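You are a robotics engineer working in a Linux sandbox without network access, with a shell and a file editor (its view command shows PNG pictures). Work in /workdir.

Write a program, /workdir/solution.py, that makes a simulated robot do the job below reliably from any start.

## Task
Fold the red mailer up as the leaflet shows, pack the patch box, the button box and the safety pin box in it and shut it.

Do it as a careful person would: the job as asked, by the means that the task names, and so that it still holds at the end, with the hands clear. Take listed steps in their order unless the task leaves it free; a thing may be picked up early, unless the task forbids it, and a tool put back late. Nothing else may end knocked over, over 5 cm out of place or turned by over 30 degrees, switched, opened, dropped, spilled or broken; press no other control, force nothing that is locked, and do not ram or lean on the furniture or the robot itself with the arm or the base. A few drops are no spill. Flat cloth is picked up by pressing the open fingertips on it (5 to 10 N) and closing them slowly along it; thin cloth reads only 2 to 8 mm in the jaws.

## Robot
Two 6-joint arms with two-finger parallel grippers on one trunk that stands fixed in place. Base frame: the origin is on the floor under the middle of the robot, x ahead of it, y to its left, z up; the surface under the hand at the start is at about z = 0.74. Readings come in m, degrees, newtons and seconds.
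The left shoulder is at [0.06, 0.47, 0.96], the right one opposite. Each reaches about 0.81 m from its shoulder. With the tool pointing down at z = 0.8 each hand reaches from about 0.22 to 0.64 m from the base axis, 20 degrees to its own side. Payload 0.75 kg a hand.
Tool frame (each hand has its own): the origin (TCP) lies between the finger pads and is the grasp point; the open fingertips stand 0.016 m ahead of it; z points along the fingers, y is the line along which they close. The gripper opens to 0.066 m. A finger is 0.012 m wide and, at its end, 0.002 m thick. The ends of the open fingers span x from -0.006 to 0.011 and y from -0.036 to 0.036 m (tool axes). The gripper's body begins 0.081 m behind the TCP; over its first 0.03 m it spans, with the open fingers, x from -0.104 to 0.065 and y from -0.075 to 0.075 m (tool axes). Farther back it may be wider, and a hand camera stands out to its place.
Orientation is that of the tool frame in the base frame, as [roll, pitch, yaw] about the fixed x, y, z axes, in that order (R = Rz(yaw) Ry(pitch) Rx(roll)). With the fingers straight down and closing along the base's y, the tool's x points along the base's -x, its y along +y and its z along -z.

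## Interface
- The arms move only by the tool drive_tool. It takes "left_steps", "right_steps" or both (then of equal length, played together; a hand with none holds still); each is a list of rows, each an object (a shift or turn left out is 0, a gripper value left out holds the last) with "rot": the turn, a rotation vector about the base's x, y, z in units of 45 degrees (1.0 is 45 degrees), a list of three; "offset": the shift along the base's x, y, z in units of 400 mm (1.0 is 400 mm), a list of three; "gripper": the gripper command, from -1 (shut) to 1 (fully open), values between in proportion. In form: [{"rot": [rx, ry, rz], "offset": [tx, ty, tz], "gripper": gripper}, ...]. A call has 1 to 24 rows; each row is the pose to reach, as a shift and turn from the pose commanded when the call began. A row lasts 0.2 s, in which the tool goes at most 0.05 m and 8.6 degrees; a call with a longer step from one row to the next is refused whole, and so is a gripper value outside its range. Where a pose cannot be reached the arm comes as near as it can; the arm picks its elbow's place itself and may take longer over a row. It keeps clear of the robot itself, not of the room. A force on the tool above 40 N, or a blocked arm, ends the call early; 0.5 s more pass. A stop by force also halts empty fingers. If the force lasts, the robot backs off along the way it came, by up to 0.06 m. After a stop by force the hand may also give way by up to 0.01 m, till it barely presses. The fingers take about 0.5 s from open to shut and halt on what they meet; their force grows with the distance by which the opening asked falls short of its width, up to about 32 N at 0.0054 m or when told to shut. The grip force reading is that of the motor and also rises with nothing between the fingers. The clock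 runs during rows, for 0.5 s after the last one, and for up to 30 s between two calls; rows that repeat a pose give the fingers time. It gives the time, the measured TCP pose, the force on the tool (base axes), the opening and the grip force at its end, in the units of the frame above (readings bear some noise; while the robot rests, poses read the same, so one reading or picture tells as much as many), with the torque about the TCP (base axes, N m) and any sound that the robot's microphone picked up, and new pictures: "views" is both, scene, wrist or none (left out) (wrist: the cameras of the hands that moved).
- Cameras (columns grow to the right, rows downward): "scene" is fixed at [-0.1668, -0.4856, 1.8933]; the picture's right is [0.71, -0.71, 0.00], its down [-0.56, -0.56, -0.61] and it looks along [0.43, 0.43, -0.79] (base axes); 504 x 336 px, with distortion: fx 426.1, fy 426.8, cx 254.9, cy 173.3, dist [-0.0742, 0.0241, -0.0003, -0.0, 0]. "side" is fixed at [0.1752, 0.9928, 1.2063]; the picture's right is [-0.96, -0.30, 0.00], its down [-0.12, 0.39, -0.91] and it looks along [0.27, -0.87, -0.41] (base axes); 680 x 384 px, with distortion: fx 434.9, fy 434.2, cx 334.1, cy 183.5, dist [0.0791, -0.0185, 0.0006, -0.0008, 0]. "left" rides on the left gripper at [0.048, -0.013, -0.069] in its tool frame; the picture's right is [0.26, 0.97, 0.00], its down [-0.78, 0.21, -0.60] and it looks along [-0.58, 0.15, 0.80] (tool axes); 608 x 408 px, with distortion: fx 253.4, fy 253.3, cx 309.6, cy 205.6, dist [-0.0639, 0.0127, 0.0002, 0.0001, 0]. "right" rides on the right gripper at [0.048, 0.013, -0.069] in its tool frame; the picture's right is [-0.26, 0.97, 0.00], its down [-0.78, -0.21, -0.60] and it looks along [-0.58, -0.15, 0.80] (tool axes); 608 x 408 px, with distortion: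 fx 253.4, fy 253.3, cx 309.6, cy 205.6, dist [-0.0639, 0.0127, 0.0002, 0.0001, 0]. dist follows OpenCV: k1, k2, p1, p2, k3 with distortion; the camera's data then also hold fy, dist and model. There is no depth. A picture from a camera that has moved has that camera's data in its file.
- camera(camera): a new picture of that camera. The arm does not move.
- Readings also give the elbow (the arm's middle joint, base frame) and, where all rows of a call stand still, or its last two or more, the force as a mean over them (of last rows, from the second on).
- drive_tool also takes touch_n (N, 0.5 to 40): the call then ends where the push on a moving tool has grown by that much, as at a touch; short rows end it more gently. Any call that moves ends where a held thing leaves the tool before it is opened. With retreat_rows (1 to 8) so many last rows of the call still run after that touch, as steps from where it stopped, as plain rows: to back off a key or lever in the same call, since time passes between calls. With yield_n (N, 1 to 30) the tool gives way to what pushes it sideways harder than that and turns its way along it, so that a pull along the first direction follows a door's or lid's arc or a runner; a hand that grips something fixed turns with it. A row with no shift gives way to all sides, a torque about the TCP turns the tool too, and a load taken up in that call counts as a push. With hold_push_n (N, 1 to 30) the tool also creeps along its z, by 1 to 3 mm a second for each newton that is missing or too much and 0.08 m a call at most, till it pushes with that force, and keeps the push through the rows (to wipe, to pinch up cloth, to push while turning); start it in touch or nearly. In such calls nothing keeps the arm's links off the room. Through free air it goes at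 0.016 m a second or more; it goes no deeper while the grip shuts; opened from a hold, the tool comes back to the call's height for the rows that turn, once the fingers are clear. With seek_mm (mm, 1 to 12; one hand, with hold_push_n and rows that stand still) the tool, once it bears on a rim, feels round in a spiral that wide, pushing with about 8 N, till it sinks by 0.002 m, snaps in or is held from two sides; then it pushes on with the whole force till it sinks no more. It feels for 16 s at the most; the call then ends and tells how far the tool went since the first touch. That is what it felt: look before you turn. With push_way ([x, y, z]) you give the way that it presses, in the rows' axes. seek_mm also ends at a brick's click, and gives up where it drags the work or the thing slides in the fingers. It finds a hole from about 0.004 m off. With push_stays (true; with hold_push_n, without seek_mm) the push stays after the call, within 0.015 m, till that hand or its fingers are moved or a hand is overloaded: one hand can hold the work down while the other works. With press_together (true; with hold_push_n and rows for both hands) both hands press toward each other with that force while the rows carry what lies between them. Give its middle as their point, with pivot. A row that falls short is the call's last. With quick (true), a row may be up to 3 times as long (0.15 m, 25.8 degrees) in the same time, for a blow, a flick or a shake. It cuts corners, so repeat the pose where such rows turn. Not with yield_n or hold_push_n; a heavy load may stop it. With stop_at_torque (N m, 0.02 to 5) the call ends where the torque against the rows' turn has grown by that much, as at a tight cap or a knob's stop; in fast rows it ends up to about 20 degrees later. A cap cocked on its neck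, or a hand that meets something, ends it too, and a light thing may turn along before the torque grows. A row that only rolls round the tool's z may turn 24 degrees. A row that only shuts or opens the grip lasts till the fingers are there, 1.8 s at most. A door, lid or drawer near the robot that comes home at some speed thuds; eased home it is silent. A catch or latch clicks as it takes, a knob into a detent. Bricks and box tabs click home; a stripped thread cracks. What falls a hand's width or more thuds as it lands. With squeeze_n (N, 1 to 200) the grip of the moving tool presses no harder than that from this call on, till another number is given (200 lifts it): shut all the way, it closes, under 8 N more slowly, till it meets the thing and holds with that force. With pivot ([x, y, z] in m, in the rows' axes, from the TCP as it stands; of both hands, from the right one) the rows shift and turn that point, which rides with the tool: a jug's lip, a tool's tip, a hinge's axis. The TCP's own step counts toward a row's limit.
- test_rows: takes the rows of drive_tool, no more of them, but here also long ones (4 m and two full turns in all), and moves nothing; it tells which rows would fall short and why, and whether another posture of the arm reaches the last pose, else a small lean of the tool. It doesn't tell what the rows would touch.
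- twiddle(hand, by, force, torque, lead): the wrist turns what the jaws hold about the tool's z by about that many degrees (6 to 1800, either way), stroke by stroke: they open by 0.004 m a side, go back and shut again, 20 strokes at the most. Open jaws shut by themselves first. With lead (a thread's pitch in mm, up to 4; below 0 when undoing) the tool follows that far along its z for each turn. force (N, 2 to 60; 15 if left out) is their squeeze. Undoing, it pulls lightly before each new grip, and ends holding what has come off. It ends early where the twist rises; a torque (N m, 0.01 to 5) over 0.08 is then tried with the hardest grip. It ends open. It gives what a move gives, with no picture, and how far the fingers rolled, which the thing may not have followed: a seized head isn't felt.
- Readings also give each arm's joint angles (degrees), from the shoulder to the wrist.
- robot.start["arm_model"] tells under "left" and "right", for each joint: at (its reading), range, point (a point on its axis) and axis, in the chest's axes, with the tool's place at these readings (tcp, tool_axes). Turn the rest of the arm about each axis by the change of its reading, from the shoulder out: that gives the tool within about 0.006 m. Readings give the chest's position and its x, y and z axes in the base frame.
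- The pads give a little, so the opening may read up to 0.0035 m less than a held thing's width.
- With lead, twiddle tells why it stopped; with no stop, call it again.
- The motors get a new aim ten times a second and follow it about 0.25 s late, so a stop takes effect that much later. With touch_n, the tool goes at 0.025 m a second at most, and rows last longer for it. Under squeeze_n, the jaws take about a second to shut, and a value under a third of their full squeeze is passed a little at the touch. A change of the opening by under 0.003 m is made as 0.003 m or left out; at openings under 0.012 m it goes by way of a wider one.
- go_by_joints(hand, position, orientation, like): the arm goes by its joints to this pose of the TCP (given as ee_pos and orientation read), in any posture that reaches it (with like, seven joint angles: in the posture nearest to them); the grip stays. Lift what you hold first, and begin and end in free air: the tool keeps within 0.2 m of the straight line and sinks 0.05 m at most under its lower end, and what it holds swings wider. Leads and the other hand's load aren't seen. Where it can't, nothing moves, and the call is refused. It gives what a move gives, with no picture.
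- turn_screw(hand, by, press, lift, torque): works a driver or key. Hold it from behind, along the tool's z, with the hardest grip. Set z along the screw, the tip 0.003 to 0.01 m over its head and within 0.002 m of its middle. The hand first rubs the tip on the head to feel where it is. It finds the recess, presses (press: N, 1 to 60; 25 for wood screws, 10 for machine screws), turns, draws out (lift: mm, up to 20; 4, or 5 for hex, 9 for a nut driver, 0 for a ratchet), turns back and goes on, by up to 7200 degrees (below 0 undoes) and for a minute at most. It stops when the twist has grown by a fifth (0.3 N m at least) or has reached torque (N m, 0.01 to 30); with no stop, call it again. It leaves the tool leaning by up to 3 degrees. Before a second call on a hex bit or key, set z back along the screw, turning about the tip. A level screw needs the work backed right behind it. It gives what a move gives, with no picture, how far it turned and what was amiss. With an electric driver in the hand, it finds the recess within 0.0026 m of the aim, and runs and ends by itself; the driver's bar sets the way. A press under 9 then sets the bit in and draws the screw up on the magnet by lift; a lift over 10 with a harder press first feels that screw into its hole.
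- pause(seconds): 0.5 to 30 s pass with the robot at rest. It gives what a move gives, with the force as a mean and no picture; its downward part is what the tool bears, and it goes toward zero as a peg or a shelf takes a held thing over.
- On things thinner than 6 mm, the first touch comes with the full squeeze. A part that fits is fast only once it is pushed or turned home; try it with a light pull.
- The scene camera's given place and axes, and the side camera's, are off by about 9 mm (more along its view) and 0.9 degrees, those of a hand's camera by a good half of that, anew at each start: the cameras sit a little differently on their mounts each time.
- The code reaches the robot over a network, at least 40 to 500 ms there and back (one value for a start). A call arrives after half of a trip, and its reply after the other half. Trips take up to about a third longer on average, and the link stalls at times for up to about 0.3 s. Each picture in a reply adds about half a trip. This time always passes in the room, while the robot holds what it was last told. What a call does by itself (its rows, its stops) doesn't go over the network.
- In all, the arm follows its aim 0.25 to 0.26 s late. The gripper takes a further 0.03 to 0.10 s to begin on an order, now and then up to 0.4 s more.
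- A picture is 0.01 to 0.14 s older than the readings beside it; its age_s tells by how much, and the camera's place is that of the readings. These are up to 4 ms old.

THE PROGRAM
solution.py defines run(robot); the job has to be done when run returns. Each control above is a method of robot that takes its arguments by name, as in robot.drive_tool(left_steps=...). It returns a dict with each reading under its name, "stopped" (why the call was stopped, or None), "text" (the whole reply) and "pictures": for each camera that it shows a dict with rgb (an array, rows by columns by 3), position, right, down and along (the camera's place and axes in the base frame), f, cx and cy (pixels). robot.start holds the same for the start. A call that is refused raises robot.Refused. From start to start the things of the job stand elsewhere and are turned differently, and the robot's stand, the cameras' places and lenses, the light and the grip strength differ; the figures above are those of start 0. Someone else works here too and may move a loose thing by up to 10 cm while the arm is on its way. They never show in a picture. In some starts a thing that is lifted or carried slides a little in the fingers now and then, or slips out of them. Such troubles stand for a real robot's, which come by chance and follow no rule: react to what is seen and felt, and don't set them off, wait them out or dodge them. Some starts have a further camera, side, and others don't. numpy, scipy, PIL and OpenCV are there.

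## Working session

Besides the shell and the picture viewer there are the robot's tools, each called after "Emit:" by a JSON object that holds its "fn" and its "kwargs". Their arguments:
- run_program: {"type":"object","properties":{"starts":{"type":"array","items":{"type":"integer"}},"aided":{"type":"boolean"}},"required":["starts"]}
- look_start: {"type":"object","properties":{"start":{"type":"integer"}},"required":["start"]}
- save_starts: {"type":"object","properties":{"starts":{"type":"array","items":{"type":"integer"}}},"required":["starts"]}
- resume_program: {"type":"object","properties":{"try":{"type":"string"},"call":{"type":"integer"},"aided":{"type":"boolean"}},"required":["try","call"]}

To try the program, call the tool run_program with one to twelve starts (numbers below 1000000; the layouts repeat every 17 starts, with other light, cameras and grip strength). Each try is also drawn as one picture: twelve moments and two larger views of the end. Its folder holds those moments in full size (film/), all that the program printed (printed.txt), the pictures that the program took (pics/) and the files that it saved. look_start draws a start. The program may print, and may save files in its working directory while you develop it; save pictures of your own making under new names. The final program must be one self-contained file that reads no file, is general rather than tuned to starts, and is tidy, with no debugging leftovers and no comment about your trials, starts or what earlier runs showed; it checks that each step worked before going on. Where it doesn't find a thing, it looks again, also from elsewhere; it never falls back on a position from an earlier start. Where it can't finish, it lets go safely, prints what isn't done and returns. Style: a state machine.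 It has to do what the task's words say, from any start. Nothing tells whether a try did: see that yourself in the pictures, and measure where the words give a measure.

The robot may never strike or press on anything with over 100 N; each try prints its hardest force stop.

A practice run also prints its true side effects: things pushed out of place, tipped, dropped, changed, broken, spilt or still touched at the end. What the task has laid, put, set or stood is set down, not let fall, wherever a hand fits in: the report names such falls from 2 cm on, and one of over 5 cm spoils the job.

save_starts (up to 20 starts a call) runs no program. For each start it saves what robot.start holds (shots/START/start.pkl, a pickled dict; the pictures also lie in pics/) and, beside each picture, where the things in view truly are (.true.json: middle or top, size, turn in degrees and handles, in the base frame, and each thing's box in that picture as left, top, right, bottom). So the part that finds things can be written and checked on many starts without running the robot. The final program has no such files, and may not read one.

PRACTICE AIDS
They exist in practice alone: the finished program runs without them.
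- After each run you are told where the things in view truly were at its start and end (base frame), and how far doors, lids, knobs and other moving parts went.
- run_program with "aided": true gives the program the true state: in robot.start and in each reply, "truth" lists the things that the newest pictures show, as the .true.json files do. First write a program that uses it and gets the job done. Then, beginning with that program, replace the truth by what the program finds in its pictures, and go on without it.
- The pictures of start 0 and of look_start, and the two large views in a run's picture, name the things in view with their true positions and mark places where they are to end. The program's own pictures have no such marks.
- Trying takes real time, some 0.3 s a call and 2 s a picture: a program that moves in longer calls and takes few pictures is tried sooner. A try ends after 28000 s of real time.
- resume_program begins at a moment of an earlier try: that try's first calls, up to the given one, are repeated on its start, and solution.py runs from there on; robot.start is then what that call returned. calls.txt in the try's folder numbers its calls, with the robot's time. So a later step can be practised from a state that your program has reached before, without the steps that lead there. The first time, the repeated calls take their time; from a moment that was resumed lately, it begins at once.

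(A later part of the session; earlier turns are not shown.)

```bash
cd /workdir; cat src/b1_vision.py; cat dev2.py; ls runs/063_start13 | head -30; ls runs/063_start13/pics | tail -12; ls runs/063_start13/bx_* | tail -8; cat tb3.py
```

```text
class View:
    """A picture with its lens and the place of its camera."""

    def __init__(self, picture):
        self.rgb = picture['rgb'].astype('float32')
        f = picture['f']
        self.K = A([[f, 0, picture['cx']], [0, picture.get('fy', f), picture['cy']], [0, 0, 1]])
        self.dist = A(picture.get('dist', [0] * 5), float)
        u, _, v = np.linalg.svd(np.column_stack([picture[k] for k in ('right', 'down', 'along')]))
        self.R, self.t = u @ v, A(picture['position'], float)
        self.slack = (0.0007, 0.003)

    def pixel(self, Q):
        """Pixels of points that are given in the camera's frame."""
        z = np.maximum(Q[..., 2], 1e-3)
        x, y = Q[..., 0] / z, Q[..., 1] / z
        k1, k2, p1, p2, k3 = self.dist
        r2 = np.minimum(x * x + y * y, 2.5)
        g = 1 + r2 * (k1 + r2 * (k2 + r2 * k3))
        u = x * g + 2 * p1 * x * y + p2 * (r2 + 2 * x * x)
        v = y * g + p1 * (r2 + 2 * y * y) + 2 * p2 * x * y
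        return np.stack([self.K[0, 0] * u + self.K[0, 2], self.K[1, 1] * v + self.K[1, 2]], -1)

    def project(self, P):
        return self.pixel((P - self.t) @ self.R)

    def inside(self, uv, margin=4):
        h, w = self.rgb.shape[:2]
        return ((uv[..., 0] > margin) & (uv[..., 0] < w - 1 - margin)
                & (uv[..., 1] > margin) & (uv[..., 1] < h - 1 - margin))

    def sees(self, P):
        Q = (P - self.t) @ self.R
        return (Q[..., 2] > 0.5 * np.linalg.norm(Q, axis=-1)) & self.inside(self.pixel(Q))

    def sample(self, uv):
        uv = uv.astype('float32')
        return cv2.remap(self.rgb, uv[..., 0], uv[..., 1], cv2.INTER_LINEAR)

    def normals(self, Q, along, outward):
        """Unit normals in the picture of edges that run along `along` through the points Q."""
        uv = self.pixel(Q)
        d = self.pixel(Q + along * 1e-4) - uv
        n = np.column_stack([d[:, 1], -d[:, 0]]) / (np.linalg.norm(d, axis=1, keepdims=True) + 1e-12)
        return uv, n * np.where(np.sum((self.pixel(Q + outward * 1e-4) - uv) * n, 1) < 0, -1, 1)[:, None]

    def gradients(self, Q, n):
        """How far the pixels move along n when the points Q move by a metre along each axis."""
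        uv = self.pixel(Q)
        return np.stack([np.sum((self.pixel(Q + e * 1e-5) - uv) * n, 1) / 1e-5 for e in np.eye(3)], 1)


def excess(c, i, j):
    """By what share the colours c hold more of channel i than of channel j."""
    return (c[..., i] - c[..., j]) / (c[..., i] + c[..., j] + 6)


def redness(c):
    return excess(c, 0, 1)


def is_card(c):
    return (redness(c) > 0.2) & (excess(c, 1, 2) < 0.2)


def is_yellow(c):
    return (excess(c, 1, 2) > 0.3) & (redness(c) > 0) & (redness(c) < 0.24)


def is_blue(c):
    return (excess(c, 2, 0) > 0.1) & (excess(c, 2, 1) > 0.08)


def is_green(c):
    return (redness(c) < -0.21) & (excess(c, 1, 2) > 0.1)


def is_white(c):
    return (c.min(-1) > 0.76 * c.max(-1)) & (c.min(-1) > 80) & (redness(c) > -0.045)


def is_table(c):
    green = c[..., 1]
    return (redness(c) < np.where(green > 30, -0.02, -0.04)) & (green > 14) & (green > 0.97 * c[..., 2])


def card_on_table(c):
    """Rates each step of the profiles c as a change from card to table."""
    red, table = redness(c), is_table(c)
    ok = (red[:, :-14] > 0.17) & (red[:, 2:-12] > 0.17) & table[:, 12:-2] & table[:, 14:]
    return np.where(ok, red[:, 5:-9] - red[:, 9:-5], -9), c[..., 0] - c[..., 1]


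def card_on_light(c):
    """The same, where the background may also be something as light as the card's red."""
    red, green = redness(c), c[..., 1]
    clear = is_table(c)[:, 12:] | ((red[:, 12:] < 0.05) & (green[:, 12:] > 1.1 * c[:, :-12, 0]))
    ok = (red[:, :-14] > 0.17) & (red[:, 2:-12] > 0.17) & clear[:, :-2] & clear[:, 2:]
    return np.where(ok, red[:, 5:-9] - red[:, 9:-5], -9), c[..., 0] - green


def cut_on_card(c):
    """Rates each step of the profiles c as the middle of a pale cut edge with red card on both sides."""
    red = redness(c)
    sides = np.minimum(red[:, :-14], red[:, 14:])
    middle = (red[:, 6:-8] + red[:, 7:-7] + red[:, 8:-6]) / 3
    dip = np.maximum(np.percentile(red, 70, axis=1, keepdims=True) - 0.03 - red, 0)
    return np.where(sides > 0.25, sides - middle - 0.04, -9), -200 * (np.cumsum(dip, 1) - dip / 2)


def finger_on_light(c):
    """Rates each step of the profiles c as a change from a dark finger to something lighter."""
    v = c.max(2)
    dark, light = np.maximum(v[:, :-14], v[:, 2:-12]), np.minimum(v[:, 12:-2], v[:, 14:])
    ok = (dark < 70) & (light > 1.6 * dark + 12)
    return np.where(ok, (v[:, 9:-5] - v[:, 5:-9]) / (light + 5) - 0.1, -9), -v


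def find_edges(view, uv, n, reach, rate):
    """Looks along the normals n for the edge that `rate` describes; gives its pixels and which are found."""
    steps = np.arange(-reach - 4, reach + 4.01, 0.5)
    score, level = rate(view.sample(uv[:, None] + n[:, None] * steps[None, :, None]))
    score = score - 0.003 * abs(steps[7:-7])
    rows, k = np.arange(len(uv)), score.argmax(1)
    window = level[rows[:, None], k[:, None] + np.arange(15)]
    high, low = window[:, :3].mean(1, keepdims=True), window[:, -3:].mean(1, keepdims=True)
    share = np.clip((window - low) / np.maximum(high - low, 1), -0.2, 1.2)
    found = uv + n * (steps[k + 7] + (share.sum(1) - 7.5) * 0.5)[:, None]
    return found, (score[rows, k] > 0) & view.inside(found)


def fit_pose(view, R, t, edges, rate, reaches, slack):
    """Fits the pose (R, t) of a rigid thing in the camera's frame to its edges in the picture."""
    R0, t0 = R, t
    for reach in reaches:
        P, along, outward = edges(-R.T @ t)
        Q = P @ R.T + t
        uv, n = view.normals(Q, along @ R.T, outward @ R.T)
        found, good = find_edges(view, uv, n, reach, rate)
        good &= (Q[:, 2] > 0.02) & view.inside(uv)
        if good.sum() < 15:
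            return None
        P, n, found = P[good], n[good], found[good]
        for _ in range(6):
            Q = P @ R.T + t
            miss = np.sum((found - view.pixel(Q)) * n, 1)
            G = view.gradients(Q, n)
            J = np.hstack([G, np.cross(Q, G)])
            scale = max(0.5, min(reach / 2, 1.5 * np.median(abs(miss))))
            weight = 1 / (1 + (miss / scale) ** 2)
            info = J.T @ (J * weight[:, None])
            gone = np.append(t - R @ R0.T @ t0, rotv(R @ R0.T))
            prior = (2 * scale / np.repeat(slack, 3)) ** 2
            x = np.linalg.solve(info + np.diag(prior), J.T @ (weight * miss) - prior * gone)
            R, t = rotm(x[3:]) @ R, rotm(x[3:]) @ t + x[:3]
    return dict(R=R, t=t, info=info, hits=int((abs(miss) < 1).sum()), found=len(miss))


def outline_points(gap=0.001):
    """Points round each flat panel: its number, the points, their outward normals and which border on card."""
    shapes = [(p[3] * 1e4).astype('float32') for p in PANELS.values()]
    found = []
    for part, (name, (_, _, _, poly)) in enumerate(PANELS.items()):
        for a, b in zip(poly, np.roll(poly, -1, 0)):
            length, d = np.linalg.norm(b - a), unit(b - a)
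            out, count = A([d[1], -d[0]]), int(length / 0.004) - 1
            for s in np.linspace(0.004, length - 0.004, count) if count > 1 else [length / 2]:
                p = a + d * s
                covered = any(cv2.pointPolygonTest(shape, tuple((p + out * e) * 1e4), False) >= 0
                              for shape in shapes for e in (0.001, gap))
                if not (name in ('li', 'ri') and abs(p[1]) > 0.248 and 0.016 < abs(p[0]) < 0.046):
                    found.append((part, [*p, 0], [*out, 0], covered))
    return [A(column) for column in zip(*found)]


def make_rim():
    _, points, normals, covered = outline_points(0.007)
    return points[~covered], normals[~covered]


RIM, RIM_NORMALS = make_rim()


def blank_edges(eye):
    facing = np.sum((eye - RIM) * RIM_NORMALS, 1) > 0
    return RIM + np.where(facing, CARD / 2, CARD)[:, None] * EZ, np.cross(EZ, RIM_NORMALS), RIM_NORMALS


def fit_blank(view, place):
    """The pose of the flat blank in the camera's frame, if enough of its outline is seen."""
    fit = fit_pose(view, view.R.T @ place.R, view.R.T @ (place.t - view.t), blank_edges, card_on_table,
                   (40, 25, 14, 8, 4, 3), (0.04, 0.15))
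    return fit if fit and fit['hits'] > 70 and fit['hits'] > 0.85 * fit['found'] else None


def finger_edges(width):
    """The edges of both fingertips that the hand's camera sees, in the frame of the tips."""
    points, along, outward = [], [], []
    for s in (1, -1):
        mirror = A([1, s, 1])
        for start, d, steps in (([4.86, 2.29, 0], [0.205, 0.415, -1], np.linspace(3, 25, 12)),
                                ([-4.86, 0, 0], [-0.357, 0.097, -1], np.linspace(3, 25, 12)),
                                ([-4.86, 0, 0], [1, 0, 0], np.linspace(1.5, 8.2, 10))):
            for k in steps:
                p = A(start) + A(d) * k
                points.append((p / 1000 + EY * width / 2) * mirror)
                along.append(A(d) * mirror)
                outward.append(unit(p - [0, 2, -8]) * mirror)
    return A(points), A(along), A(outward)


# appended to the real program in dev builds: logging, truth comparison, checkpoints
import sys; sys.path.insert(0,'/workdir')
import lab, pickle, time
NAMES={'front':'front wall','back':'back wall','lid':'lid','tuck':'tuck flap'}
for _s,_w in (('l','left'),('r','right')):
    NAMES.update({_s+'fe':_w+' front ear',_s+'be':_w+' back ear',_s+'w':_w+' lid wing',_s+'o':_w+' outer wall',_s+'t':_w+' wall top',_s+'i':_w+' inner wall'})
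def exact_place(T):
    m=T['red mailer']; pl=Place(m['centre'][0],m['centre'][1],m['yaw']+90); U=[(0,0)]; V=[m['centre'][:2]]
    for n,u in (('front wall',(-59,0)),('back wall',(59,0)),('left outer wall',(0,98.3)),('right outer wall',(0,-98.3))):
        if n in T: U.append(u); V.append(T[n]['pivot'][:2])
    U=A(U)/1000; V=A(V); f=least_squares(lambda x:np.append((U@rz(x[2])[:2,:2].T+x[:2]-V).ravel(),(x[2]-pl.yaw)*.001),[pl.x,pl.y,pl.yaw]); return Place(*f.x)
class Dev(Job):
    def true(self):
        P=self.rig.robot; return {k:P.ALL[n]['now'] for k,n in NAMES.items() if n in P.ALL}
    def perr(self):
        T=self.rig.robot.ALL
        if 'red mailer' not in T: return '(%.3f %.3f %.0f)'%(self.place.x,self.place.y,self.place.yaw)
        e=exact_place(T); return '(%.3f %.3f %.0f) err %.1f %.1f %.1f'%(e.x,e.y,e.yaw,*e.local(self.place.t)[:2],self.place.yaw-e.yaw)+(' tilt%d'%T['red mailer']['tilt'] if T['red mailer']['tilt'] else '')
    def survey(self,*arms,**g):
        P=self.rig.robot; before=(self.place,dict(self.angles)); look=self.rig.look; got=[]
        self.rig.look=lambda *e:(got.append(look(*e)),got[-1])[1]
        try: best=super().survey(*arms,**g)
        finally: del self.rig.look
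        t=self.true(); ks=[k for k in self.angles if k in g or (k in('front','back','lid') and abs(self.angles[k])>3) or abs(t.get(k,self.angles[k])-self.angles[k])>5]
        print('   [%d] survey %s h%d/%d v%.1f '%(P.n,self.perr(),best['hits'],best['sought'],best['vague']*1000)+' '.join('%s=%.0f%s'%(k,self.angles[k],'/%.0f'%t[k] if k in t else '') for k in ks))
        pickle.dump(dict(n=P.n,views=[dict(v.__dict__,rgb=v.rgb.astype('uint8')) for v in got[0]],place=before[0].__dict__,angles=before[1],guess=g,true=t,T=dict(P.ALL)),open('sv_%04d.pkl'%P.n,'wb'))
        return best
    def pinches(self,arm,a,b):
        ok=super().pinches(arm,a,b); print('   [%d] width %.1f%s'%(self.rig.robot.n,arm.width*1000,'' if ok else ' !!')); return ok
    def take_sights(self,c):
        ok=super().take_sights(c); print('   sights',[len(e.sights) for e in (self.scene,*self.rig.arms)],'fingers',[len(a.finger_fits) for a in self.rig.arms],'miss %.2f'%MISS[-1] if MISS else '',self.place and self.perr(),self.left.offsets,self.right.offsets); return ok
    def boxes(self):
        T=self.rig.robot.ALL; out=[]
        for b in self.cartons:
            if b.centre is None: continue
            s='%s (%.3f %.3f %.0f)'%(b.name[:3],*b.centre[:2],wrap(b.yaw,180))
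            if b.name in T: t=T[b.name]; s+=' err %s'%np.append((b.centre-t['centre'])*1e3,wrap(b.yaw-t['yaw'],180)).round()+(' tilt%d'%t['tilt'] if t.get('tilt') else '')
            out.append(s)
        return '; '.join(out)
    def attempt(self,state):
        name=state.name; P=self.rig.robot
        if name=='look at the mailer': super().attempt(state); return
        i=[s[0] for s in self.states()].index(name)
        if STOP and name==STOP: raise Trouble('dev stop')
        print('[%d] t=%.0f #%d %s'%(P.n,P.time,i,name)); lab.save2(self,P.n,i)
        ok=super().attempt(state)
        if 'box' in name: print('   ',self.boxes())
        if not ok: print('   FAILED',name,' '.join('%s=%.0f'%kv for kv in self.true().items() if abs(kv[1])>3))
        return ok
MISS=[]; _cal=calibrate
def calibrate(*a):
    r=_cal(*a); MISS.append(r[1]); return r
def recal(job):
    if job.places:
        job.places,m=calibrate((job.scene,*job.rig.arms),job.places); print('recal %.2f'%m)
        for a in job.rig.arms: a.goal=a.tip(a.aim)
_settle=Rig.settle; SET=[]
def _s(self,arm):
    log=[]; mv=self.move
    def note(): log.append(dict(n=self.robot.n,side=arm.side,e=arm.tip()[0]-arm.goal[0],q=arm.q.copy(),aim=arm.solve(*arm.goal,arm.aim),way=arm.way.copy(),trim=arm.trim.copy(),cmd=arm.inverse(*arm.command,arm.q),load=arm.loads(arm.q)))
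    self.move=lambda *a,**k:(mv(*a,**k),note()); note()
    try: _settle(self,arm)
    finally: del self.move
    SET.append(log); pickle.dump(SET,open('settle.pkl','wb'))
    if np.linalg.norm(log[-1]['e'])>.0025: print('   [%d] unsettled'%self.robot.n,log[-1]['e']*1e3)
Rig.settle=_s
def body(P):
    PROXY.append(P)
    if RESUME:
        job,i=lab.load2(*RESUME,P,globals()); job.holds={k:(globals()[v[0]],v[1][-2::-1]) if isinstance(v[0],str) else v for k,v in job.holds.items()}; [a.__dict__.setdefault('clicks',2*(job.angles[a.side[0]+'i']>80)) for a in job.rig.arms]; job.work(i if START is None else START)
    else: Dev(P).work()
def run(robot): lab.main(robot,body)
_fit=Carton.fit; PROXY=[]
def _cfit(self,views,centre,yaw,held=False):
    ok=_fit(self,views,centre,yaw,held)
    if PROXY:
        P=PROXY[0]; pickle.dump(dict(views=[dict(v.__dict__,rgb=v.rgb.astype('uint8')) for v in views],name=self.name,centre=centre,yaw=yaw,held=held,ok=ok,T=P.ALL.get(self.name)),open('bx_%04d_%s.pkl'%(P.n,self.name[:3]),'wb'))
        if not ok: print('   [%d] no fit %s'%(P.n,self.name))
    return ok
Carton.fit=_cfit
bx_0062_but.pkl
bx_0062_pat.pkl
bx_0062_saf.pkl
bx_0066_but.pkl
bx_0078_but.pkl
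bx_0089_but.pkl
bx_0093_pat.pkl
bx_0104_pat.pkl
bx_0115_pat.pkl
bx_0119_saf.pkl
bx_0130_saf.pkl
bx_0143_saf.pkl
bx_0151_saf.pkl
bx_0531_pat.pkl
bx_0544_pat.pkl
bx_0558_pat.pkl
bx_0574_pat.pkl
bx_0582_but.pkl
bx_0595_but.pkl
bx_0611_but.pkl
bx_0625_but.pkl
bx_0636_but.pkl
bx_0644_saf.pkl
bx_0657_saf.pkl
bx_0674_saf.pkl
bx_0687_saf.pkl
bx_0693_saf.pkl
bx_0703_saf.pkl
calls.txt
ck_0000.pkl
730_right.json
730_right.png
736_right.json
736_right.png
740_right.json
740_right.png
741_scene.json
741_scene.png
745_right.json
745_right.png
746_scene.json
746_scene.png
runs/063_start13/bx_0625_but.pkl
runs/063_start13/bx_0636_but.pkl
runs/063_start13/bx_0644_saf.pkl
runs/063_start13/bx_0657_saf.pkl
runs/063_start13/bx_0674_saf.pkl
runs/063_start13/bx_0687_saf.pkl
runs/063_start13/bx_0693_saf.pkl
runs/063_start13/bx_0703_saf.pkl
"tb3.py run [names] : box fits from truth+offset on saved views; draws edges"
import sys,glob,pickle,lab,cv2,numpy as np
from core import *
from PIL import Image
ims=[]
for spec in sys.argv[1].split(','):
  for f in sorted(glob.glob(lab.rd(spec)+'/bx_*.pkl')):
    d=pickle.load(open(f,'rb')); t=d['T']; b=next(b for b in make_cartons() if b.name==d['name']); V=[]
    for u in d['views']: v=object.__new__(View); v.__dict__.update(u); v.rgb=v.rgb.astype('float32'); V.append(v)
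    if not t or d['held']: continue
    out=f[-12:-4]
    for off in ((0,0,0),(0.004,0.005,0),(0,-0.011,0)):
        x,sp,_,hit=fit_shape(V,b,[*(A(t['centre'])+off),t['yaw'],0],[.008,.008,.002,8,.3],(.008,.0048,.003,.002)); out+=' | h%d/%d sp%.1f e%s'%(hit.sum(),len(hit),max(sp[:2])*1e3,np.append((x[:3]-t['centre'])*1e3,x[3]-t['yaw']).round().astype(int))
    b.centre=None; ok=b.find(V,t['centre'][2]-.748); out+=' find %s'%(ok and ((b.centre-t['centre'])*1e3).round())
    print(out)
    if f[-12:-4] in sys.argv[2:]:
        v=V[0]; im=cv2.resize(v.rgb,None,fx=2,fy=2,interpolation=cv2.INTER_CUBIC).clip(0,255).astype('uint8'); x=[*t['centre'],t['yaw'],0]
        for rate,part,P,al,ou in b.edges(v,*b.frames(x)):
            uv,nn=v.normals((P-v.t)@v.R,al@v.R,ou@v.R); fo,g=find_edges(v,uv,nn,5,rate)
            for p,q,k in zip(uv,fo,g):
                cv2.circle(im,tuple((p*2+.5).astype(int)),1,(0,255,255),-1)
                if k: cv2.circle(im,tuple((q*2+.5).astype(int)),2,(255,255,255),1)
        c=(v.project(A(t['centre']))*2).astype(int); c=np.clip(c,200,[1016,616]); ims.append(im[c[1]-200:c[1]+200,c[0]-200:c[0]+200])
if ims: Image.fromarray(np.hstack(ims)).save('v/a.png')
```

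```bash
cd /workdir; export OMP_NUM_THREADS=1 OPENBLAS_NUM_THREADS=1; python3 tb3.py 63.13 0674_saf 0687_saf 0693_saf | tail -8; cp v/a.png v/b.png; python3 tb3.py 63.0,63.11,63.9,63.5,63.2,63.14 | grep saf
```

```text
0611_but | h66/72 sp0.9 e[-1  4  1  0] | h65/72 sp0.9 e[0 4 0 0] | h18/72 sp8.0 e[  0 -11   0   0] find [-1.  4.  1.]
0625_but | h58/72 sp0.9 e[-1  4  0  0] | h58/72 sp0.9 e[-1  4  0  0] | h11/80 sp1.4 e[  0 -10   0  -1] find [-1.  4. -0.]
0636_but | h59/72 sp0.9 e[0 5 0 0] | h60/72 sp0.9 e[0 5 0 0] | h14/80 sp7.9 e[  0 -11  -1   0] find [-0.  5. -0.]
0644_saf | h46/62 sp0.8 e[4 7 0 0] | h46/62 sp0.8 e[4 7 0 0] | h28/62 sp0.8 e[  4 -14   0   0] find [4. 7. 0.]
0674_saf | h25/62 sp1.0 e[0 4 0 0] | h25/62 sp1.0 e[ 0  4 -1  0] | h4/62 sp8.0 e[  1 -11   0   1] find False
0687_saf | h26/62 sp1.0 e[ 0  4  0 -1] | h26/62 sp1.0 e[ 0  4  0 -1] | h4/62 sp8.0 e[  1 -11   0   1] find False
0693_saf | h24/62 sp0.8 e[0 3 0 0] | h22/62 sp0.8 e[0 3 0 0] | h6/62 sp8.0 e[  1 -11  -1   0] find False
0703_saf | h58/140 sp1.6 e[0 4 0 1] | h60/140 sp1.6 e[0 4 0 1] | h30/140 sp1.6 e[  1 -16   0   1] find [ 1. 29.  0.]
0059_saf | h288/420 sp1.2 e[ 1  1 -1  0] | h314/420 sp1.0 e[ 2  2 -2  0] | h289/420 sp1.2 e[ 1  0 -1 -1] find [ 1.  1. -1.]
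0109_saf | h51/70 sp0.8 e[3 1 0 0] | h52/70 sp0.8 e[3 1 0 0] | h34/70 sp0.9 e[ 0 -8  0  0] find [ 3.  1. -0.]
0127_saf | h60/62 sp0.8 e[ 2  0 -1  0] | h58/62 sp0.8 e[ 2  0 -1  0] | h21/70 sp1.0 e[  2 -11  -1   0] find [ 2.  0. -0.]
0647_saf | h51/70 sp0.8 e[ 2  1 -1 -1] | h52/70 sp0.8 e[ 2  1 -1 -1] | h20/70 sp1.0 e[  3 -12   0   1] find [ 2.  1. -1.]
0675_saf | h31/62 sp1.0 e[2 1 0 0] | h31/62 sp1.0 e[2 1 0 0] | h8/62 sp8.0 e[  2 -11   0   1] find False
0688_saf | h30/62 sp1.0 e[2 1 0 0] | h32/62 sp1.0 e[ 2  1  0 -1] | h10/62 sp1.5 e[  2 -11   0   1] find [2. 1. 0.]
0695_saf | h28/62 sp0.9 e[2 1 0 0] | h28/62 sp0.9 e[2 1 0 0] | h9/62 sp8.0 e[  2 -11   0   1] find False
0708_saf | h32/62 sp1.0 e[2 1 0 0] | h32/62 sp1.0 e[2 1 0 0] | h10/62 sp8.0 e[  2 -11   0   1] find [2. 1. 0.]
0062_saf | h153/420 sp1.4 e[-1  3 -1 -1] | h155/420 sp1.4 e[-1  3 -1 -1] | h151/420 sp1.5 e[-1  2 -1 -1] find [-1.  3. -1.]
0108_saf | h59/66 sp0.8 e[-2  1 -1 -1] | h58/66 sp0.8 e[-2  1 -1 -1] | h32/52 sp1.1 e[ -3 -10  -1   0] find [-2.  1. -1.]
0123_saf | h58/64 sp0.8 e[ 0  2 -2  0] | h56/64 sp0.8 e[ 0  2 -2  0] | h22/70 sp0.8 e[  0 -10  -1   0] find [ 0.  2. -2.]
0601_saf | h47/62 sp0.8 e[ 1  2 -1 -1] | h46/62 sp0.8 e[ 1  2 -1 -1] | h15/62 sp0.9 e[ 1 -9  0  0] find [-1.  2. -2.]
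0626_saf | h28/62 sp1.0 e[-2  2  0 -1] | h19/62 sp7.9 e[4 1 1 1] | h9/62 sp1.0 e[ -5 -14   0   1] find False
0639_saf | h31/62 sp0.9 e[-2  1  0 -1] | h31/62 sp1.0 e[-2  1  1  0] | h16/62 sp1.0 e[ -3 -13   0  -1] find False
0646_saf | h32/62 sp1.0 e[-2  1  0  0] | h18/62 sp1.3 e[3 1 1 0] | h14/62 sp1.0 e[ -2 -15   0   1] find False
0062_saf | h339/420 sp0.9 e[ 0 -2  0 -1] | h316/420 sp0.8 e[ 1 -2  1  0] | h317/420 sp0.9 e[ 0 -3  0 -2] find [ 0. -3. -0.]
0120_saf | h57/62 sp0.8 e[ 2 -1  0  0] | h57/62 sp0.8 e[ 2 -1  0  0] | h32/62 sp8.0 e[  3 -11   0   0] find [ 2. -1. -0.]
0141_saf | h58/62 sp0.8 e[ 0 -2 -1  0] | h58/62 sp0.8 e[ 0 -2 -1  0] | h18/70 sp1.1 e[  0 -11  -1   0] find [ 0. -2. -1.]
0623_saf | h46/62 sp0.8 e[ 0 -2 -1  0] | h46/62 sp0.8 e[ 0 -2 -1  0] | h26/62 sp0.9 e[  0 -10  -1   0] find [ 0. -2. -1.]
0648_saf | h30/62 sp0.9 e[ 1 -2  0  0] | h33/62 sp0.9 e[ 1 -1  0  0] | h26/62 sp1.1 e[ 1 -3  0  2] find False
0655_saf | h29/62 sp0.9 e[ 1 -1  0  0] | h29/62 sp0.9 e[ 1 -1  0  0] | h29/62 sp0.9 e[ 1 -2  0  0] find False
0668_saf | h27/62 sp0.9 e[ 1 -1  0 -1] | h26/62 sp0.9 e[ 1 -1 -1 -1] | h26/62 sp0.9 e[ 1 -1  0 -1] find False
0681_saf | h28/62 sp0.9 e[ 1 -2  0 -1] | h27/62 sp0.9 e[ 1 -2  0 -1] | h25/62 sp0.9 e[ 1 -2  0 -1] find False
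0694_saf | h37/62 sp0.9 e[ 1 -2  0  0] | h37/62 sp0.9 e[ 1 -1  0  0] | h36/62 sp0.9 e[ 1 -2  0  0] find False
0062_saf | h305/420 sp0.9 e[ 0  0 -2 -1] | h304/420 sp0.8 e[ 0  2  0 -1] | h304/420 sp0.9 e[ 0  0 -2 -1] find [-0.  0. -2.]
0113_saf | h43/62 sp1.0 e[ 1  0  0 -1] | h40/62 sp1.0 e[ 1  1  0 -1] | h35/70 sp1.2 e[ 0 -9  0  0] find [ 0. -3.  1.]
0133_saf | h55/62 sp0.8 e[-2  0 -1  0] | h57/62 sp0.8 e[-2  0 -1  0] | h21/70 sp1.0 e[ -2 -11   0   0] find [-2. -0. -1.]
0610_saf | h49/62 sp0.8 e[-2 -1 -1 -2] | h47/62 sp0.8 e[-2 -1 -1 -2] | h19/62 sp0.9 e[ -2 -12  -1  -1] find [-2. -1. -1.]
0637_saf | h31/62 sp1.0 e[ 0  1  0 -1] | h31/62 sp1.0 e[ 0  1  0 -1] | h10/62 sp8.0 e[  1 -11   0   1] find False
0644_saf | h28/62 sp1.0 e[ 0  1  0 -1] | h29/62 sp1.0 e[ 0  1  0 -1] | h12/62 sp8.0 e[  0 -11   0   1] find False
0657_saf | h35/62 sp1.0 e[ 0  1  0 -1] | h32/62 sp1.0 e[ 0  1  0 -1] | h11/62 sp8.0 e[  0 -11   0   1] find False
0062_saf | h108/420 sp1.2 e[ 6  0 -1  0] | h96/420 sp1.2 e[ 7  0 -1  0] | h104/420 sp1.2 e[ 6  0 -1  0] find [ 6. -0. -1.]
0112_saf | h46/62 sp0.8 e[6 0 0 1] | h45/62 sp0.8 e[6 0 0 0] | h27/62 sp1.1 e[ 7 -8  0  1] find [ 7.  0. -0.]
0129_saf | h32/70 sp1.0 e[-1  0  0  0] | h50/70 sp0.9 e[6 0 0 0] | h9/70 sp7.4 e[  7 -12   0   1] find [ 6. -0. -0.]
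0681_saf | h31/70 sp0.9 e[4 0 0 0] | h38/62 sp1.1 e[7 0 0 0] | h10/62 sp8.0 e[  7 -11  -1   0] find [ 7. -0.  0.]
0712_saf | h18/62 sp1.1 e[-1  0  0  0] | h34/62 sp1.0 e[7 0 0 0] | h11/62 sp8.0 e[  7 -11  -1   0] find False
0719_saf | h21/62 sp1.2 e[-2  0  1  0] | h42/62 sp0.9 e[7 0 1 0] | h11/62 sp8.0 e[  7 -11   0   0] find False
0734_saf | h37/62 sp1.0 e[7 0 1 0] | h38/62 sp1.0 e[7 0 1 0] | h10/62 sp8.0 e[  7 -11   0   0] find False
0747_saf | h21/62 sp1.1 e[-2  0  1 -1] | h36/62 sp1.0 e[7 0 1 0] | h10/62 sp8.0 e[  7 -11   0   0] find False
0062_saf | h256/420 sp1.4 e[ 1 -5 -1  2] | h260/420 sp1.3 e[ 1 -4 -1  2] | h241/420 sp1.6 e[ 1 -7  0  0] find [ 1. -5. -1.]
0111_saf | h52/70 sp1.4 e[ 3 -5 -2 -1] | h52/70 sp1.4 e[ 3 -5 -2 -1] | h52/70 sp1.3 e[ 3 -5 -1 -1] find [ 2. -5. -2.]
```

View /workdir/v/b.png

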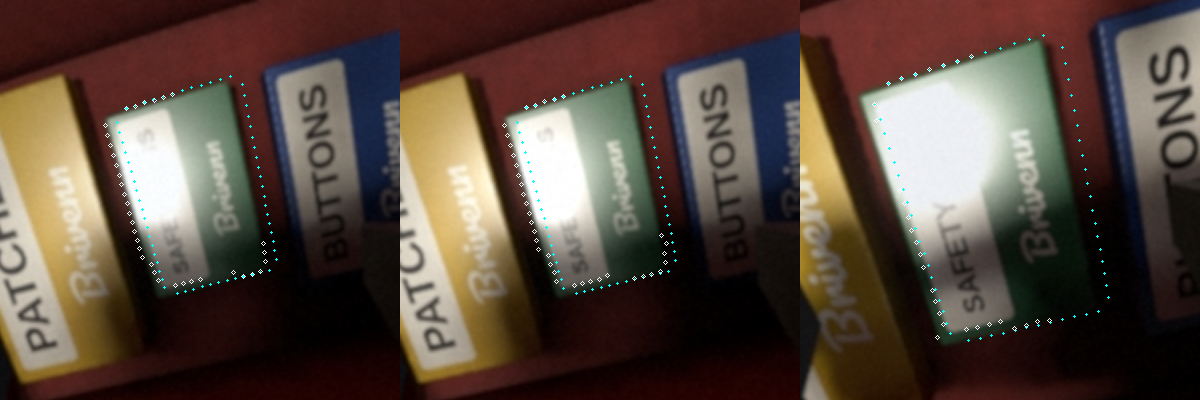

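```bash
cd /workdir; cat src/e_folds.py
```

```text
CENTROID, GYRATION = A([55, 0, 3]), 185


class Folds(Bench):
    """The steps that fold the mailer. Each tells whether it has worked."""

    def plan_drag(self, goal):
        """The spot from which the blank, trailing behind the fingers, turns most nearly as it should.

        Gives that spot and by how much the hand has to turn farther than the blank."""
        plans, R = [], aim(-90, 0)
        for spot in (A([x, 106, 3]) for x in (-94, -30, 30, 94, 185)):
            poses = [place.pose(spot + EZ * up, R) for place in (self.place, goal) for up in (90, 0)]
            if self.left.reaches(poses) and poses[0][0][0] > 0.28:
                way, lever = self.place.local(goal.at(spot)) - spot, spot - CENTROID
                trailing = math.degrees(np.cross(lever, way)[2] / (lever @ lever + GYRATION ** 2))
                plans.append((spot, wrap(goal.yaw - self.place.yaw) - trailing))
        if not plans:
            raise Trouble('the blank is out of reach')
        spot, missing = min(plans, key=lambda plan: abs(plan[1]))
        return spot, np.clip(0.7 * missing, -10, 10)

    def drag(self, goal):
        """Slides the flat blank toward the goal under two fingertips."""
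        arm, R, press = self.left, aim(-90, 0), -EZ * 13
        spot, extra = self.plan_drag(goal)

        def at(up, push=(0, 0, 0)):
            return spot + EZ * up, R, 60, push

        self.jump(arm, at(95))
        self.go(arm, at(95))
        self.survey(arm)
        self.go(arm, at(9))
        self.rig.settle(arm)
        self.go(arm, at(0), at(0, press), step=0.005)
        start, axes, grip, _ = self.place.pose(*at(0))
        way, turn = goal.at(spot) - start, wrap(goal.yaw - self.place.yaw) + extra
        way, push = 1.08 * way + 0.002 * unit(way), press + 10 * unit(way)
        self.rig.move(arm, (start, axes, grip, push), (start + way, rz(turn) @ axes, grip, push), step=0.01, turn=2)
        for _ in range(2):
            p, turned = arm.tip()
            lag, twist = (start + way - p) * [1, 1, 0], rotv(rz(turn) @ axes @ turned.T) * EZ
            self.rig.move(arm, (arm.goal[0] + 0.8 * lag, rotm(0.8 * twist) @ arm.goal[1], grip, push), step=0.005, turn=2)
        end = start + way, rz(turn) @ axes, grip
        self.rig.move(arm, end, (end[0] + EZ * 0.01, *end[1:]), (end[0] + EZ * 0.1, *end[1:]))
        self.place = goal
        self.go(arm, ((-30, 0, 170), aim(-goal.yaw, 0), 66))
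        self.survey(arm)

    def lever(self, arm, panel, edge, out, roll, lean, angle, press, squeeze, wait):
        """Bends a flat panel up by its edge: one finger stands on the panel while the other squeezes the edge."""
        n = A([cosd(out), sind(out), 0])
        R, z = rot(n, lean) @ aim(out + 180, 1.9, roll), 2.05 + 4.9 * sind(abs(lean))

        def at(gap, up=0, bend=0, force=0, grip=66):
            return carried(panel, {panel: bend}, A([*edge, z + up]) + n * (gap - 33), R, grip, -EZ * force)

        self.go(arm, at(3, 70))
        self.survey(arm)
        self.go(arm, at(3, 20), at(3, 5), step=0.015)
        self.rig.settle(arm)
        self.go(arm, at(3), at(3, force=press), step=0.005)
        self.go(arm, *[at(0.5, force=press, grip=52)] * 4, squeeze_n=squeeze)
        if self.pinches(arm, 56, 65):
            self.go(arm, *(at(0.5, 0, angle * share, press, 52) for share in (1 / 3, 2 / 3, 1)), turn=3)
            self.rig.wait(wait)
            worked, half = self.pinches(arm, 56, 65), angle / 2
            self.go(arm, at(0.5, 0, half, press / 2, 52))
        else:
            worked, half = False, 0
        self.go(arm, at(3, 0, half, 2), at(3, 4, half), at(3, 30, half))
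        self.go(arm, at(3, 70), squeeze_n=200)
        return worked

    def lift_wing(self):
        """Bends the lid's left wing up, so that it can serve as a handle."""
        if self.angles['back'] > 20:
            return True
        self.hold(self.right, on_flat_wall)
        self.jump(self.left, ((190, 120, 110), aim(-90, 0, -90)))
        if not self.lever(self.left, 'lw', (200, 151), 90, -90, -22, 38, 13, 10, 3):
            return False
        self.angles['lw'] = 17
        return True

    def fold_back_wall(self):
        """Takes the lid by its wing and carries it far over, till the back wall stays upright."""
        arm, now = self.left, self.angles
        self.hold(self.right, on_flat_wall)

        def wing(back, bend, grip=0, off=0, out=0, lid=0):
            return carried('lw', dict(back=back, lid=lid, lw=bend), (195, 122 + out, 1.5 + off), aim(-90, 90, -90), grip)

        def scoop(y, z):
            return lower_at(A([195, y, z]), aim(-90, 60, -90), 66)

        way_out = [((-10, 200, 200), aim(-100, 70, -90), 30), ((-120, 130, 200), aim(-110, 50, -90), 30)]
        if now['back'] < 20:
            self.go(arm, ((-20, 60, 130), aim(-90, 0, -90), 66))
            self.jump(arm, scoop(175, 90), flip=True)
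            self.go(arm, scoop(165, 20))
            self.rig.settle(arm)
            self.go(arm, scoop(160, 5), scoop(135, 5), step=0.01)
            self.go(arm, wing(0, 35, 50, 22), wing(0, 35, 12, 3), wing(0, 35), step=0.005)
        else:
            self.jump(arm, way_out[1], flip=True)
            self.go(arm, way_out[0], *(wing(now['back'], 0, grip, out=out, lid=now['lid'])
                                       for grip, out in ((50, 60), (50, 0), (0, 0), (0, 0))))
        if not self.pinches(arm, 1, 9):
            self.back_off(arm)
            return False
        backs = [a for a in (15, 28, 40, 55, 70, 83, 95, 108, 120, 130, 140, 150, 157, 163) if a > now['back']]
        bends = np.interp(backs, (15, 95, 160), (35, 5, -24))
        self.go(arm, *map(wing, backs, bends), step=0.015)
        self.rig.wait(18)
        self.go(arm, wing(140, -14), wing(120, -5), wing(105, 0), wing(93, 0), step=0.015)
        self.go(arm, wing(93, 0, 40), wing(93, 0, 40, out=60))
        now.update(back=85, lid=5, lw=0, lbe=-8, rbe=-8)
        self.go(arm, *way_out)
        self.jump(arm, FRONT_VIEW)
        self.survey(arm, back=(85, 70, 100, 55), lid=(5, 5, 5, 5))
        return now['back'] > 77

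    def lift_front_edge(self):
        """Bends the front wall up by its notch, till a finger fits under it."""
        if self.angles['front'] > 20:
            return True
        self.hold(self.right, on_flat_wall)
        if not self.lever(self.left, 'front', (-123.5, 0), 180, 90, 0, 34, 12, 12, 7):
            return False
        self.angles['front'] = 14
        return True

    def fold_front_wall(self):
        """Scoops the front wall up and pushes it far over, till it stays upright."""
        arm, y = self.left, -25
        self.hold(self.right, on_flat_wall)

        def low(x, z, tilt, grip=66):
            return lower_at(A([x, y, z]), aim(0, tilt, 90), grip)

        def pinch(front, grip=0, off=0):
            return carried('front', dict(front=front), (-114, y, 1.5 + off), aim(0, 90, 90), grip)

        def push(front, tilt):
            x, _, z = on('front', (-116, y, -0.5), dict(front=front))
            return low(x, z, tilt, 30)

        if self.angles['front'] < 35:
            self.go(arm, low(-135, 70, 30), low(-142, 25, 50))
            self.rig.settle(arm)
            self.go(arm, low(-138, 5, 52), low(-116, 5, 52), step=0.008)
            self.go(arm, pinch(36, 50, 23), pinch(42, 12, 4), pinch(45), step=0.005)
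            if not self.pinches(arm, 1, 12):
                self.back_off(arm)
                return False
            self.go(arm, pinch(58), pinch(72), pinch(85), step=0.008)
        else:
            self.go(arm, low(-125, 110, 25, 30), push(self.angles['front'] - 25, 25), push(85, 25), step=0.015)
        self.go(arm, push(100, 25), push(120, 35), push(140, 35), push(160, 32), step=0.008)
        self.rig.wait(16)
        self.go(arm, push(140, 35), push(115, 35), push(95, 35), push(80, 35), low(-85, 100, 30, 30), step=0.012)
        self.angles.update(front=87, lfe=-11, rfe=-11)
        self.go(arm, (*FRONT_VIEW, 36))
        self.survey(arm, front=(87, 72, 102, 55, 14))
        return self.angles['front'] > 77

    def shift_tray(self):
        """Takes the mailer by its front wall to the middle, where both hands reach its sides."""
        arm, R = self.left, aim(0, 0, 90)
        self.hands_off()
        self.rest(self.right)

        def at(z, grip=0):
            return (-61, 35, z), R, grip

        self.jump(arm, FRONT_VIEW)
        self.go(arm, at(110, 36), at(55, 36), at(55), at(55), at(59))
        if self.pinches(arm, 1, 6):
            turned = Place(MIDDLE.x, 0.9 * self.place.y + 0.1 * MIDDLE.y, 0.15 * self.place.yaw)
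            way = self.place.toward(turned, 0.5), turned, turned.toward(MIDDLE, 0.5, 1), MIDDLE
            self.rig.move(arm, *(place.pose(*at(59)) for place in way), step=0.012, turn=3)
            self.place = MIDDLE
        self.go(arm, at(55), at(55, 30), at(130, 30), ((-80, 200, 150), R, 30))
        self.stand_by(arm)
        self.survey(arm)
        return self.place.near(MIDDLE, 0.015, 5)

    def fold_ear(self, arm, wall):
        """Sweeps an ear in with the shut fingers and on beyond square, till it stays in."""
        s, k, ear = arm.s, 1 if wall == 'back' else -1, arm.side[0] + wall[0] + 'e'
        self.hold(self.other(arm), on_base)
        stand = min(self.angles[wall], 88)

        def at(a):
            azimuth = np.interp(a, (0, 90, 155), (-92, -88, -80) if k > 0 else (-87, -88, -96))
            point = on(ear, (k * 73, s * (95 + np.interp(a, (30, 100), (47, 36))), -3), {ear: a, wall: stand})
            early = np.interp(a, (25, 55, 85), (1, 0.3, 0))
            return point + EZ * 5 * early, aim(s * azimuth, 56 - 6 * early, s * 32 * early * (k > 0))

        first = min(self.angles[ear], 85) - 20
        self.jump(arm, behind(70, *at(first)))
        self.go(arm, behind(70, *at(first)), at(first))
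        self.go(arm, *(at(a) for a in (0, 25, 55, 85, 115, 140, 157) if a > first), step=0.01)
        self.rig.wait(6)
        self.go(arm, at(135), at(110), at(85), at(72), behind(70, *at(72)), step=0.012)
        self.stand_by(arm)
        self.survey(arm, **{ear: (89, 74, 104, 55, 30, 0)})
        return self.angles[ear] > 82

    def lean_lid_back(self, arm):
        """Bends the lid back by a wing, so that it stays out of the side walls' way, and sets the back wall upright."""
        s, now = arm.s, self.angles
        self.hold(self.other(arm), on_base)
        R = rz(-15 * s) @ aim(-90 * s, 90, -90 * s)

        def at(back, lid, grip=0, out=0):
            return carried('lid', dict(back=back, lid=lid), (195, s * (122 + out), 1.5), R, grip)

        back, lid = now['back'], now['lid']
        self.jump(arm, at(back, lid, out=90))
        self.go(arm, at(back, lid, 50, 70), at(back, lid, 50), at(back, lid), at(back, lid))
        if self.pinches(arm, 1, 6):
            if lid > -8:
                self.go(arm, at(84, -15), at(88, -30), at(92, -45), step=0.008)
                self.rig.wait(4)
            self.go(arm, at(95, -30), at(98, -22), at(90, -15), step=0.01)
            back, lid = 90, -15
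        self.go(arm, at(back, lid, 40), at(back, lid, 40, 90))
        self.stand_by(arm)
        self.survey(arm, back=(84, 76, 76), lid=(-13, -13, 3))
        return now['back'] > 68 and now['lid'] < -7

    def right_front_wall(self, arm):
        """Nudges the front wall upright, where folding its ears has tipped it outward."""
        self.hold(self.other(arm), on_base)

        def at(x):
            return A([x, arm.s * 89, 48]), aim(-90 * arm.s, 56)

        self.jump(arm, behind(60, *at(-95)))
        self.go(arm, behind(60, *at(-95)), at(-95))
        self.go(arm, at(-62), at(-80), step=0.007)
        self.go(arm, behind(60, *at(-80)))
        self.stand_by(arm)
        self.survey(arm, front=(87, 77))
        return self.angles['front'] > 81

    def hold_for_wall(self, arm):
        """Has the other hand hold its own side, so that front and back wall are upright and the side wall can pass."""
        other = self.other(arm)
        if self.rolled(other):
            self.hold(other, round_wall)
        elif other.side not in self.holds:
            for tries_left in (2, 1, 0):
                if abs(self.angles['front'] - UPRIGHT) > 3:
                    self.hold(other, on_front_wall)
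                self.hold(other, on_back_ear)
                self.survey(arm, back=(UPRIGHT,), front=(UPRIGHT,))
                if not tries_left or max(abs(self.angles[wall] - UPRIGHT) for wall in ('front', 'back')) < 3:
                    break
                self.let_go(other)
                self.survey(arm, other)

    @staticmethod
    def jaws(s, point, tilt, grip, end):
        """A pose for work on a side wall; end: +1 puts the upper fingertip at the point, -1 the lower one."""
        across = A([0, -s * cosd(tilt), sind(tilt)])
        return point - end * across * grip / 2, rot(EX, -s * tilt) @ rot(EY, -7) @ aim(-90 * s, 0, -90 * s), grip

    def raise_side_wall(self, arm):
        """Tips the tray till a finger fits under a side wall and carries that upright, so that it stays half raised."""
        s, other, (outer, inner) = arm.s, self.other(arm), (arm.side[0] + k for k in 'oi')
        if self.angles[outer] > 30:
            return True
        self.hands_off()
        self.survey(arm, other)
        self.hold(other, on_front_wall)
        point, R, _, push = on_front_wall(-s, self.angles)[1][-1]

        def tipped(a):
            turn, edge = rot(EX, s * a), A([0, -s * 100, 0])
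            return edge + turn @ (point - edge), turn @ R

        def scoop(y, z, tilt):
            return self.jaws(s, A([-25, s * y, z]), tilt, 66, -1)

        def pinch(a, b, grip=0, off=0, reach=52):
            point = on(inner, (-25, s * (178.2 + reach), 1.5 + off), {outer: a, inner: b})
            return self.jaws(s, point, 90 - a - b, grip, 0)

        self.jump(arm, scoop(275, 60, 45))
        self.go(arm, scoop(265, 20, 52), scoop(262, 7, 54))
        self.rig.settle(arm)
        self.go(other, tipped(0), tipped(7), turn=1)
        self.go(arm, scoop(232, 7, 54), step=0.01)
        self.go(other, tipped(0), (point, R, 0, push), turn=1)
        self.go(arm, pinch(12, 20, 50, 23), pinch(16, 20, 12, 4), pinch(18, 20), pinch(18, 20), step=0.006)
        if not self.pinches(arm, 1, 9):
            self.back_off(arm)
            return False
        self.go(arm, pinch(30, 20), pinch(45, 20), pinch(60, 17), pinch(75, 15), pinch(90, 13), step=0.012)
        self.rig.wait(3)
        worked = self.pinches(arm, 1, 9)
        self.go(arm, pinch(70, 10), pinch(50, 8), pinch(50, 8, 30), pinch(50, 8, 30, reach=95), step=0.015)
        self.let_go(other)
        self.survey(arm, other, **{outer: (48, 30, 0), inner: (8, 5, 0)})
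        return worked

    def roll_side_wall(self, arm):
        """Sweeps the inner wall over the ears and down, squeezes the double wall and slides its tabs to their slots."""
        s, (outer, top, inner) = arm.s, (arm.side[0] + k for k in 'oti')
        self.hold_for_wall(arm)

        def sweep(a, curl, tilt):
            reach = np.interp(curl, (92, 145), (52, 59))
            point = on(inner, (-25, s * (178.2 + reach), -0.5), {outer: a, top: curl / 2, inner: curl / 2})
            gap = np.interp(curl, (120, 160), (103.5, 101)) - s * point[1]
            return self.jaws(s, point, tilt, 66 if curl < 100 else min(66, gap / cosd(tilt)), 1)

        def astride(y, z, grip):
            return self.jaws(s, A([-25, s * y, z]), 0, grip, 0)

        lean, curl = self.angles[outer], self.angles[top] + self.angles[inner]
        if self.rolled(arm):
            self.jump(arm, astride(92, 120, 40))
            self.go(arm, astride(92, 120, 40), astride(92, 21, 40))
        else:
            if curl < 40:
                stages = (lean - 8, curl, 58), (70, 25, 52), (86, 50, 40), (90, 70, 27), (90, 92, 17)
            else:
                stages = (lean - 5, curl - 20, 58), (70, curl - 5, 37), (90, min(curl, 99), 17)
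            self.jump(arm, behind(40, *sweep(*stages[0])))
            self.go(arm, behind(40, *sweep(*stages[0])))
            self.go(arm, *(sweep(*stage) for stage in (*stages, (90, 120, 14), (90, 145, 9), (90, 160, 3))), step=0.008)
            self.go(arm, astride(92, 18, 14))
        for squeeze in (5, 8, 11):
            self.go(arm, *[astride(95, 21, 0)] * 3, squeeze_n=200)
            if not self.pinches(arm, 6, 12):
                break
            self.go(arm, *[astride(95, 21, 0)] * 3, squeeze_n=squeeze)
            if arm.squeeze > squeeze + 7:
                self.go(arm, *[astride(95, 21, 12)] * 3, *[astride(95, 21, 0)] * 7)
            self.go(arm, (*astride(95, 14, 0), -EZ * (squeeze - 5)), step=0.003)
            if arm.clicks:
                break
            self.go(arm, *[astride(95, 14, 13)] * 2, astride(95, 21, 13))
        self.go(arm, *[astride(95, 16, 24)] * 2, astride(92, 16, 40), astride(92, 120, 40), squeeze_n=200)
        self.survey(arm, **{outer: (90, 50, 50), top: (80, 45, 20), inner: (100, 62, 45)})
        return self.rolled(arm)

    def rolled(self, arm):
        outer, top, inner = (self.angles[arm.side[0] + k] for k in 'oti')
        return arm.clicks > 0 or outer > 75 and top + inner > 155

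    def lock_side_wall(self, arm):
        """Presses on top of the rolled wall; its tabs must have been heard to click home."""
        s = arm.s
        self.hold_for_wall(arm)

        def at(z, force=0):
            return (-25, s * 93, z), aim(0, 0, -90 * s), 0, -EZ * force

        self.jump(arm, at(120))
        for force in (22, 25):
            self.go(arm, at(120), at(84))
            self.rig.settle(arm)
            self.go(arm, at(76), at(75, force), step=0.004)
            self.go(arm, at(76), at(120), step=0.012)
            if arm.clicks:
                break
        self.stand_by(arm)
        self.survey(arm)
        if arm.clicks:
            self.angles.update({arm.side[0] + k: 90 for k in 'oti'})
        return arm.clicks > 0

    def fold_tuck(self, arm):
        """Takes the tuck flap by its end and bends it till it stays well turned in."""
        s, now = arm.s, self.angles
        if now['tuck'] > 45:
            return True
        self.hold(self.other(arm), round_front)

        def at(tuck, grip=0, out=0):
            return carried('tuck', now | dict(tuck=tuck), (283, s * (64 + out), 1.5), aim(-90 * s, 90, 90 * s), grip)

        first = now['tuck']
        self.stand_by(arm)
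        self.jump(arm, at(first, out=110))
        self.go(arm, at(first, 50, 60), at(first, 50), at(first), at(first))
        if self.pinches(arm, 1, 6):
            self.go(arm, *map(at, np.linspace(first, 112, 7)[1:]), turn=8)
            self.rig.wait(2)
            self.go(arm, at(85), at(60), turn=8)
            first = 60
        self.go(arm, at(first, 16), at(first, 16, 90))
        self.stand_by(arm)
        self.survey(arm, tuck=(60, 45, 75, 25, 0))
        return now['tuck'] > 45

    def fold_wing(self, arm):
        """Rolls a wing of the lid over with one finger and squeezes it against the other, till it stays square."""
        s, wing, now = arm.s, arm.side[0] + 'w', self.angles
        if now[wing] > 80:
            return True
        self.let_go(arm)
        self.hold(self.other(arm), round_front)
        self.survey(arm)
        R, lid, give = rz(-15 * s) @ aim(-90 * s, 90, -90 * s), now['lid'], np.interp(now[wing], (10, 60), (1, 0.2))

        def at(a, forward=0, margin=66, out=0):
            height = 42 * sind(a) + (1.5 if a > 90 else -4) * abs(cosd(a))
            grip = min(66, height + 1.5 + margin) if a > 90 else 66
            point = 200, s * (87.2 + 42 * cosd(a) + 1.5 * sind(a) + out), 1.5 + height - grip / 2
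            return carried('lid', dict(back=now['back'], lid=lid + give * forward), point, R, grip)

        first = min(now[wing], 85) - 25
        self.jump(arm, at(first, out=90))
        self.go(arm, at(first, out=50), at(first))
        self.go(arm, *(at(*stage) for stage in ((10, 8), (35, 16), (65, 16), (95, 14), (120, 12, 8), (142, 10, 2),
                                                (160, 10, 0)) if stage[0] > first), step=0.01)
        self.rig.wait(2)
        self.go(arm, at(135, 10, 6), at(110, 10, 10), at(85, 10), at(70, 10), at(70, 10, out=90), step=0.012)
        self.stand_by(arm)
        self.survey(arm, **{wing: (90, 75, 105, 50, 0)})
        return now[wing] > 80

    def shut_lid(self, arm):
        """Brings the lid down with one finger on it and one on the tuck flap, which so goes in behind the front wall."""
        s, now, other = arm.s, self.angles, self.other(arm)
        self.hands_off()
        self.survey(arm, other)
        self.hold(other, on_wall)

        def astride(lid, tuck, down, back, grip=None, tilt=0, push=(0, 0, 0)):
            angles = dict(back=90, lid=lid, tuck=tuck)
            flap, top = on('tuck', (247 + down, s * 20, -1), angles), on('lid', (247 - back, s * 20, -1), angles)
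            if grip is None:
                grip, tilt = np.linalg.norm(top - flap), math.degrees(math.atan2(top[2] - flap[2], top[0] - flap[0]))
            half = A([cosd(tilt), 0, sind(tilt)]) * grip / 2
            return flap + half if down else top - half, rot(EY, -tilt) @ aim(-90 * s, 22), grip, push

        lean = now['back'] + now['lid'] - 90
        path = [astride(lid, 90, 0, 38, 66, tilt, -EZ * 3) for lid, tilt in ((66, 22), (75, 12), (84, 5), (91, 0))
                if lid > min(lean - 5, 80)]
        if lean < 60:
            path[:0] = [astride(max(lid, min(lean, 54)), tuck, down, back, push=(ahead, 0, -3))
                        for lid, tuck, down, back, ahead in ((30, 95, 40, 24, 1), (42, 112, 40, 34, 2),
                                                             (52, 120, 40, 40, 3), (58, 118, 38, 40, 3),
                                                             (65, 112, 34, 40, 3))]
            path[:0] = [astride(lean, now['tuck'], 38, 0, 66)] + [astride(15, 78, 38, 0, 60, 0, -EZ * 2)] * int(lean < 12)
        self.go(arm, ((20, s * 190, 270), aim(-90 * s, 35), 66), (path[0][0] + EZ * 30, *path[0][1:3]))
        self.go(arm, *path, step=0.007)
        self.rig.wait(8)
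        point, R, grip, _ = astride(88, 90, 0, 38, 66)
        self.go(arm, (point, R, grip), (point + EZ * 15, R, grip), step=0.008)
        self.go(arm, (point + EZ * 110, R, grip))
        now.update(back=90, lid=90, tuck=90, lw=90, rw=90)
        self.stand_by(arm)
        self.survey(arm, lid=(90, 80, 65, 55, 35), tuck=(90, 95, 110, 55, 65))
        return now['lid'] > 86
```

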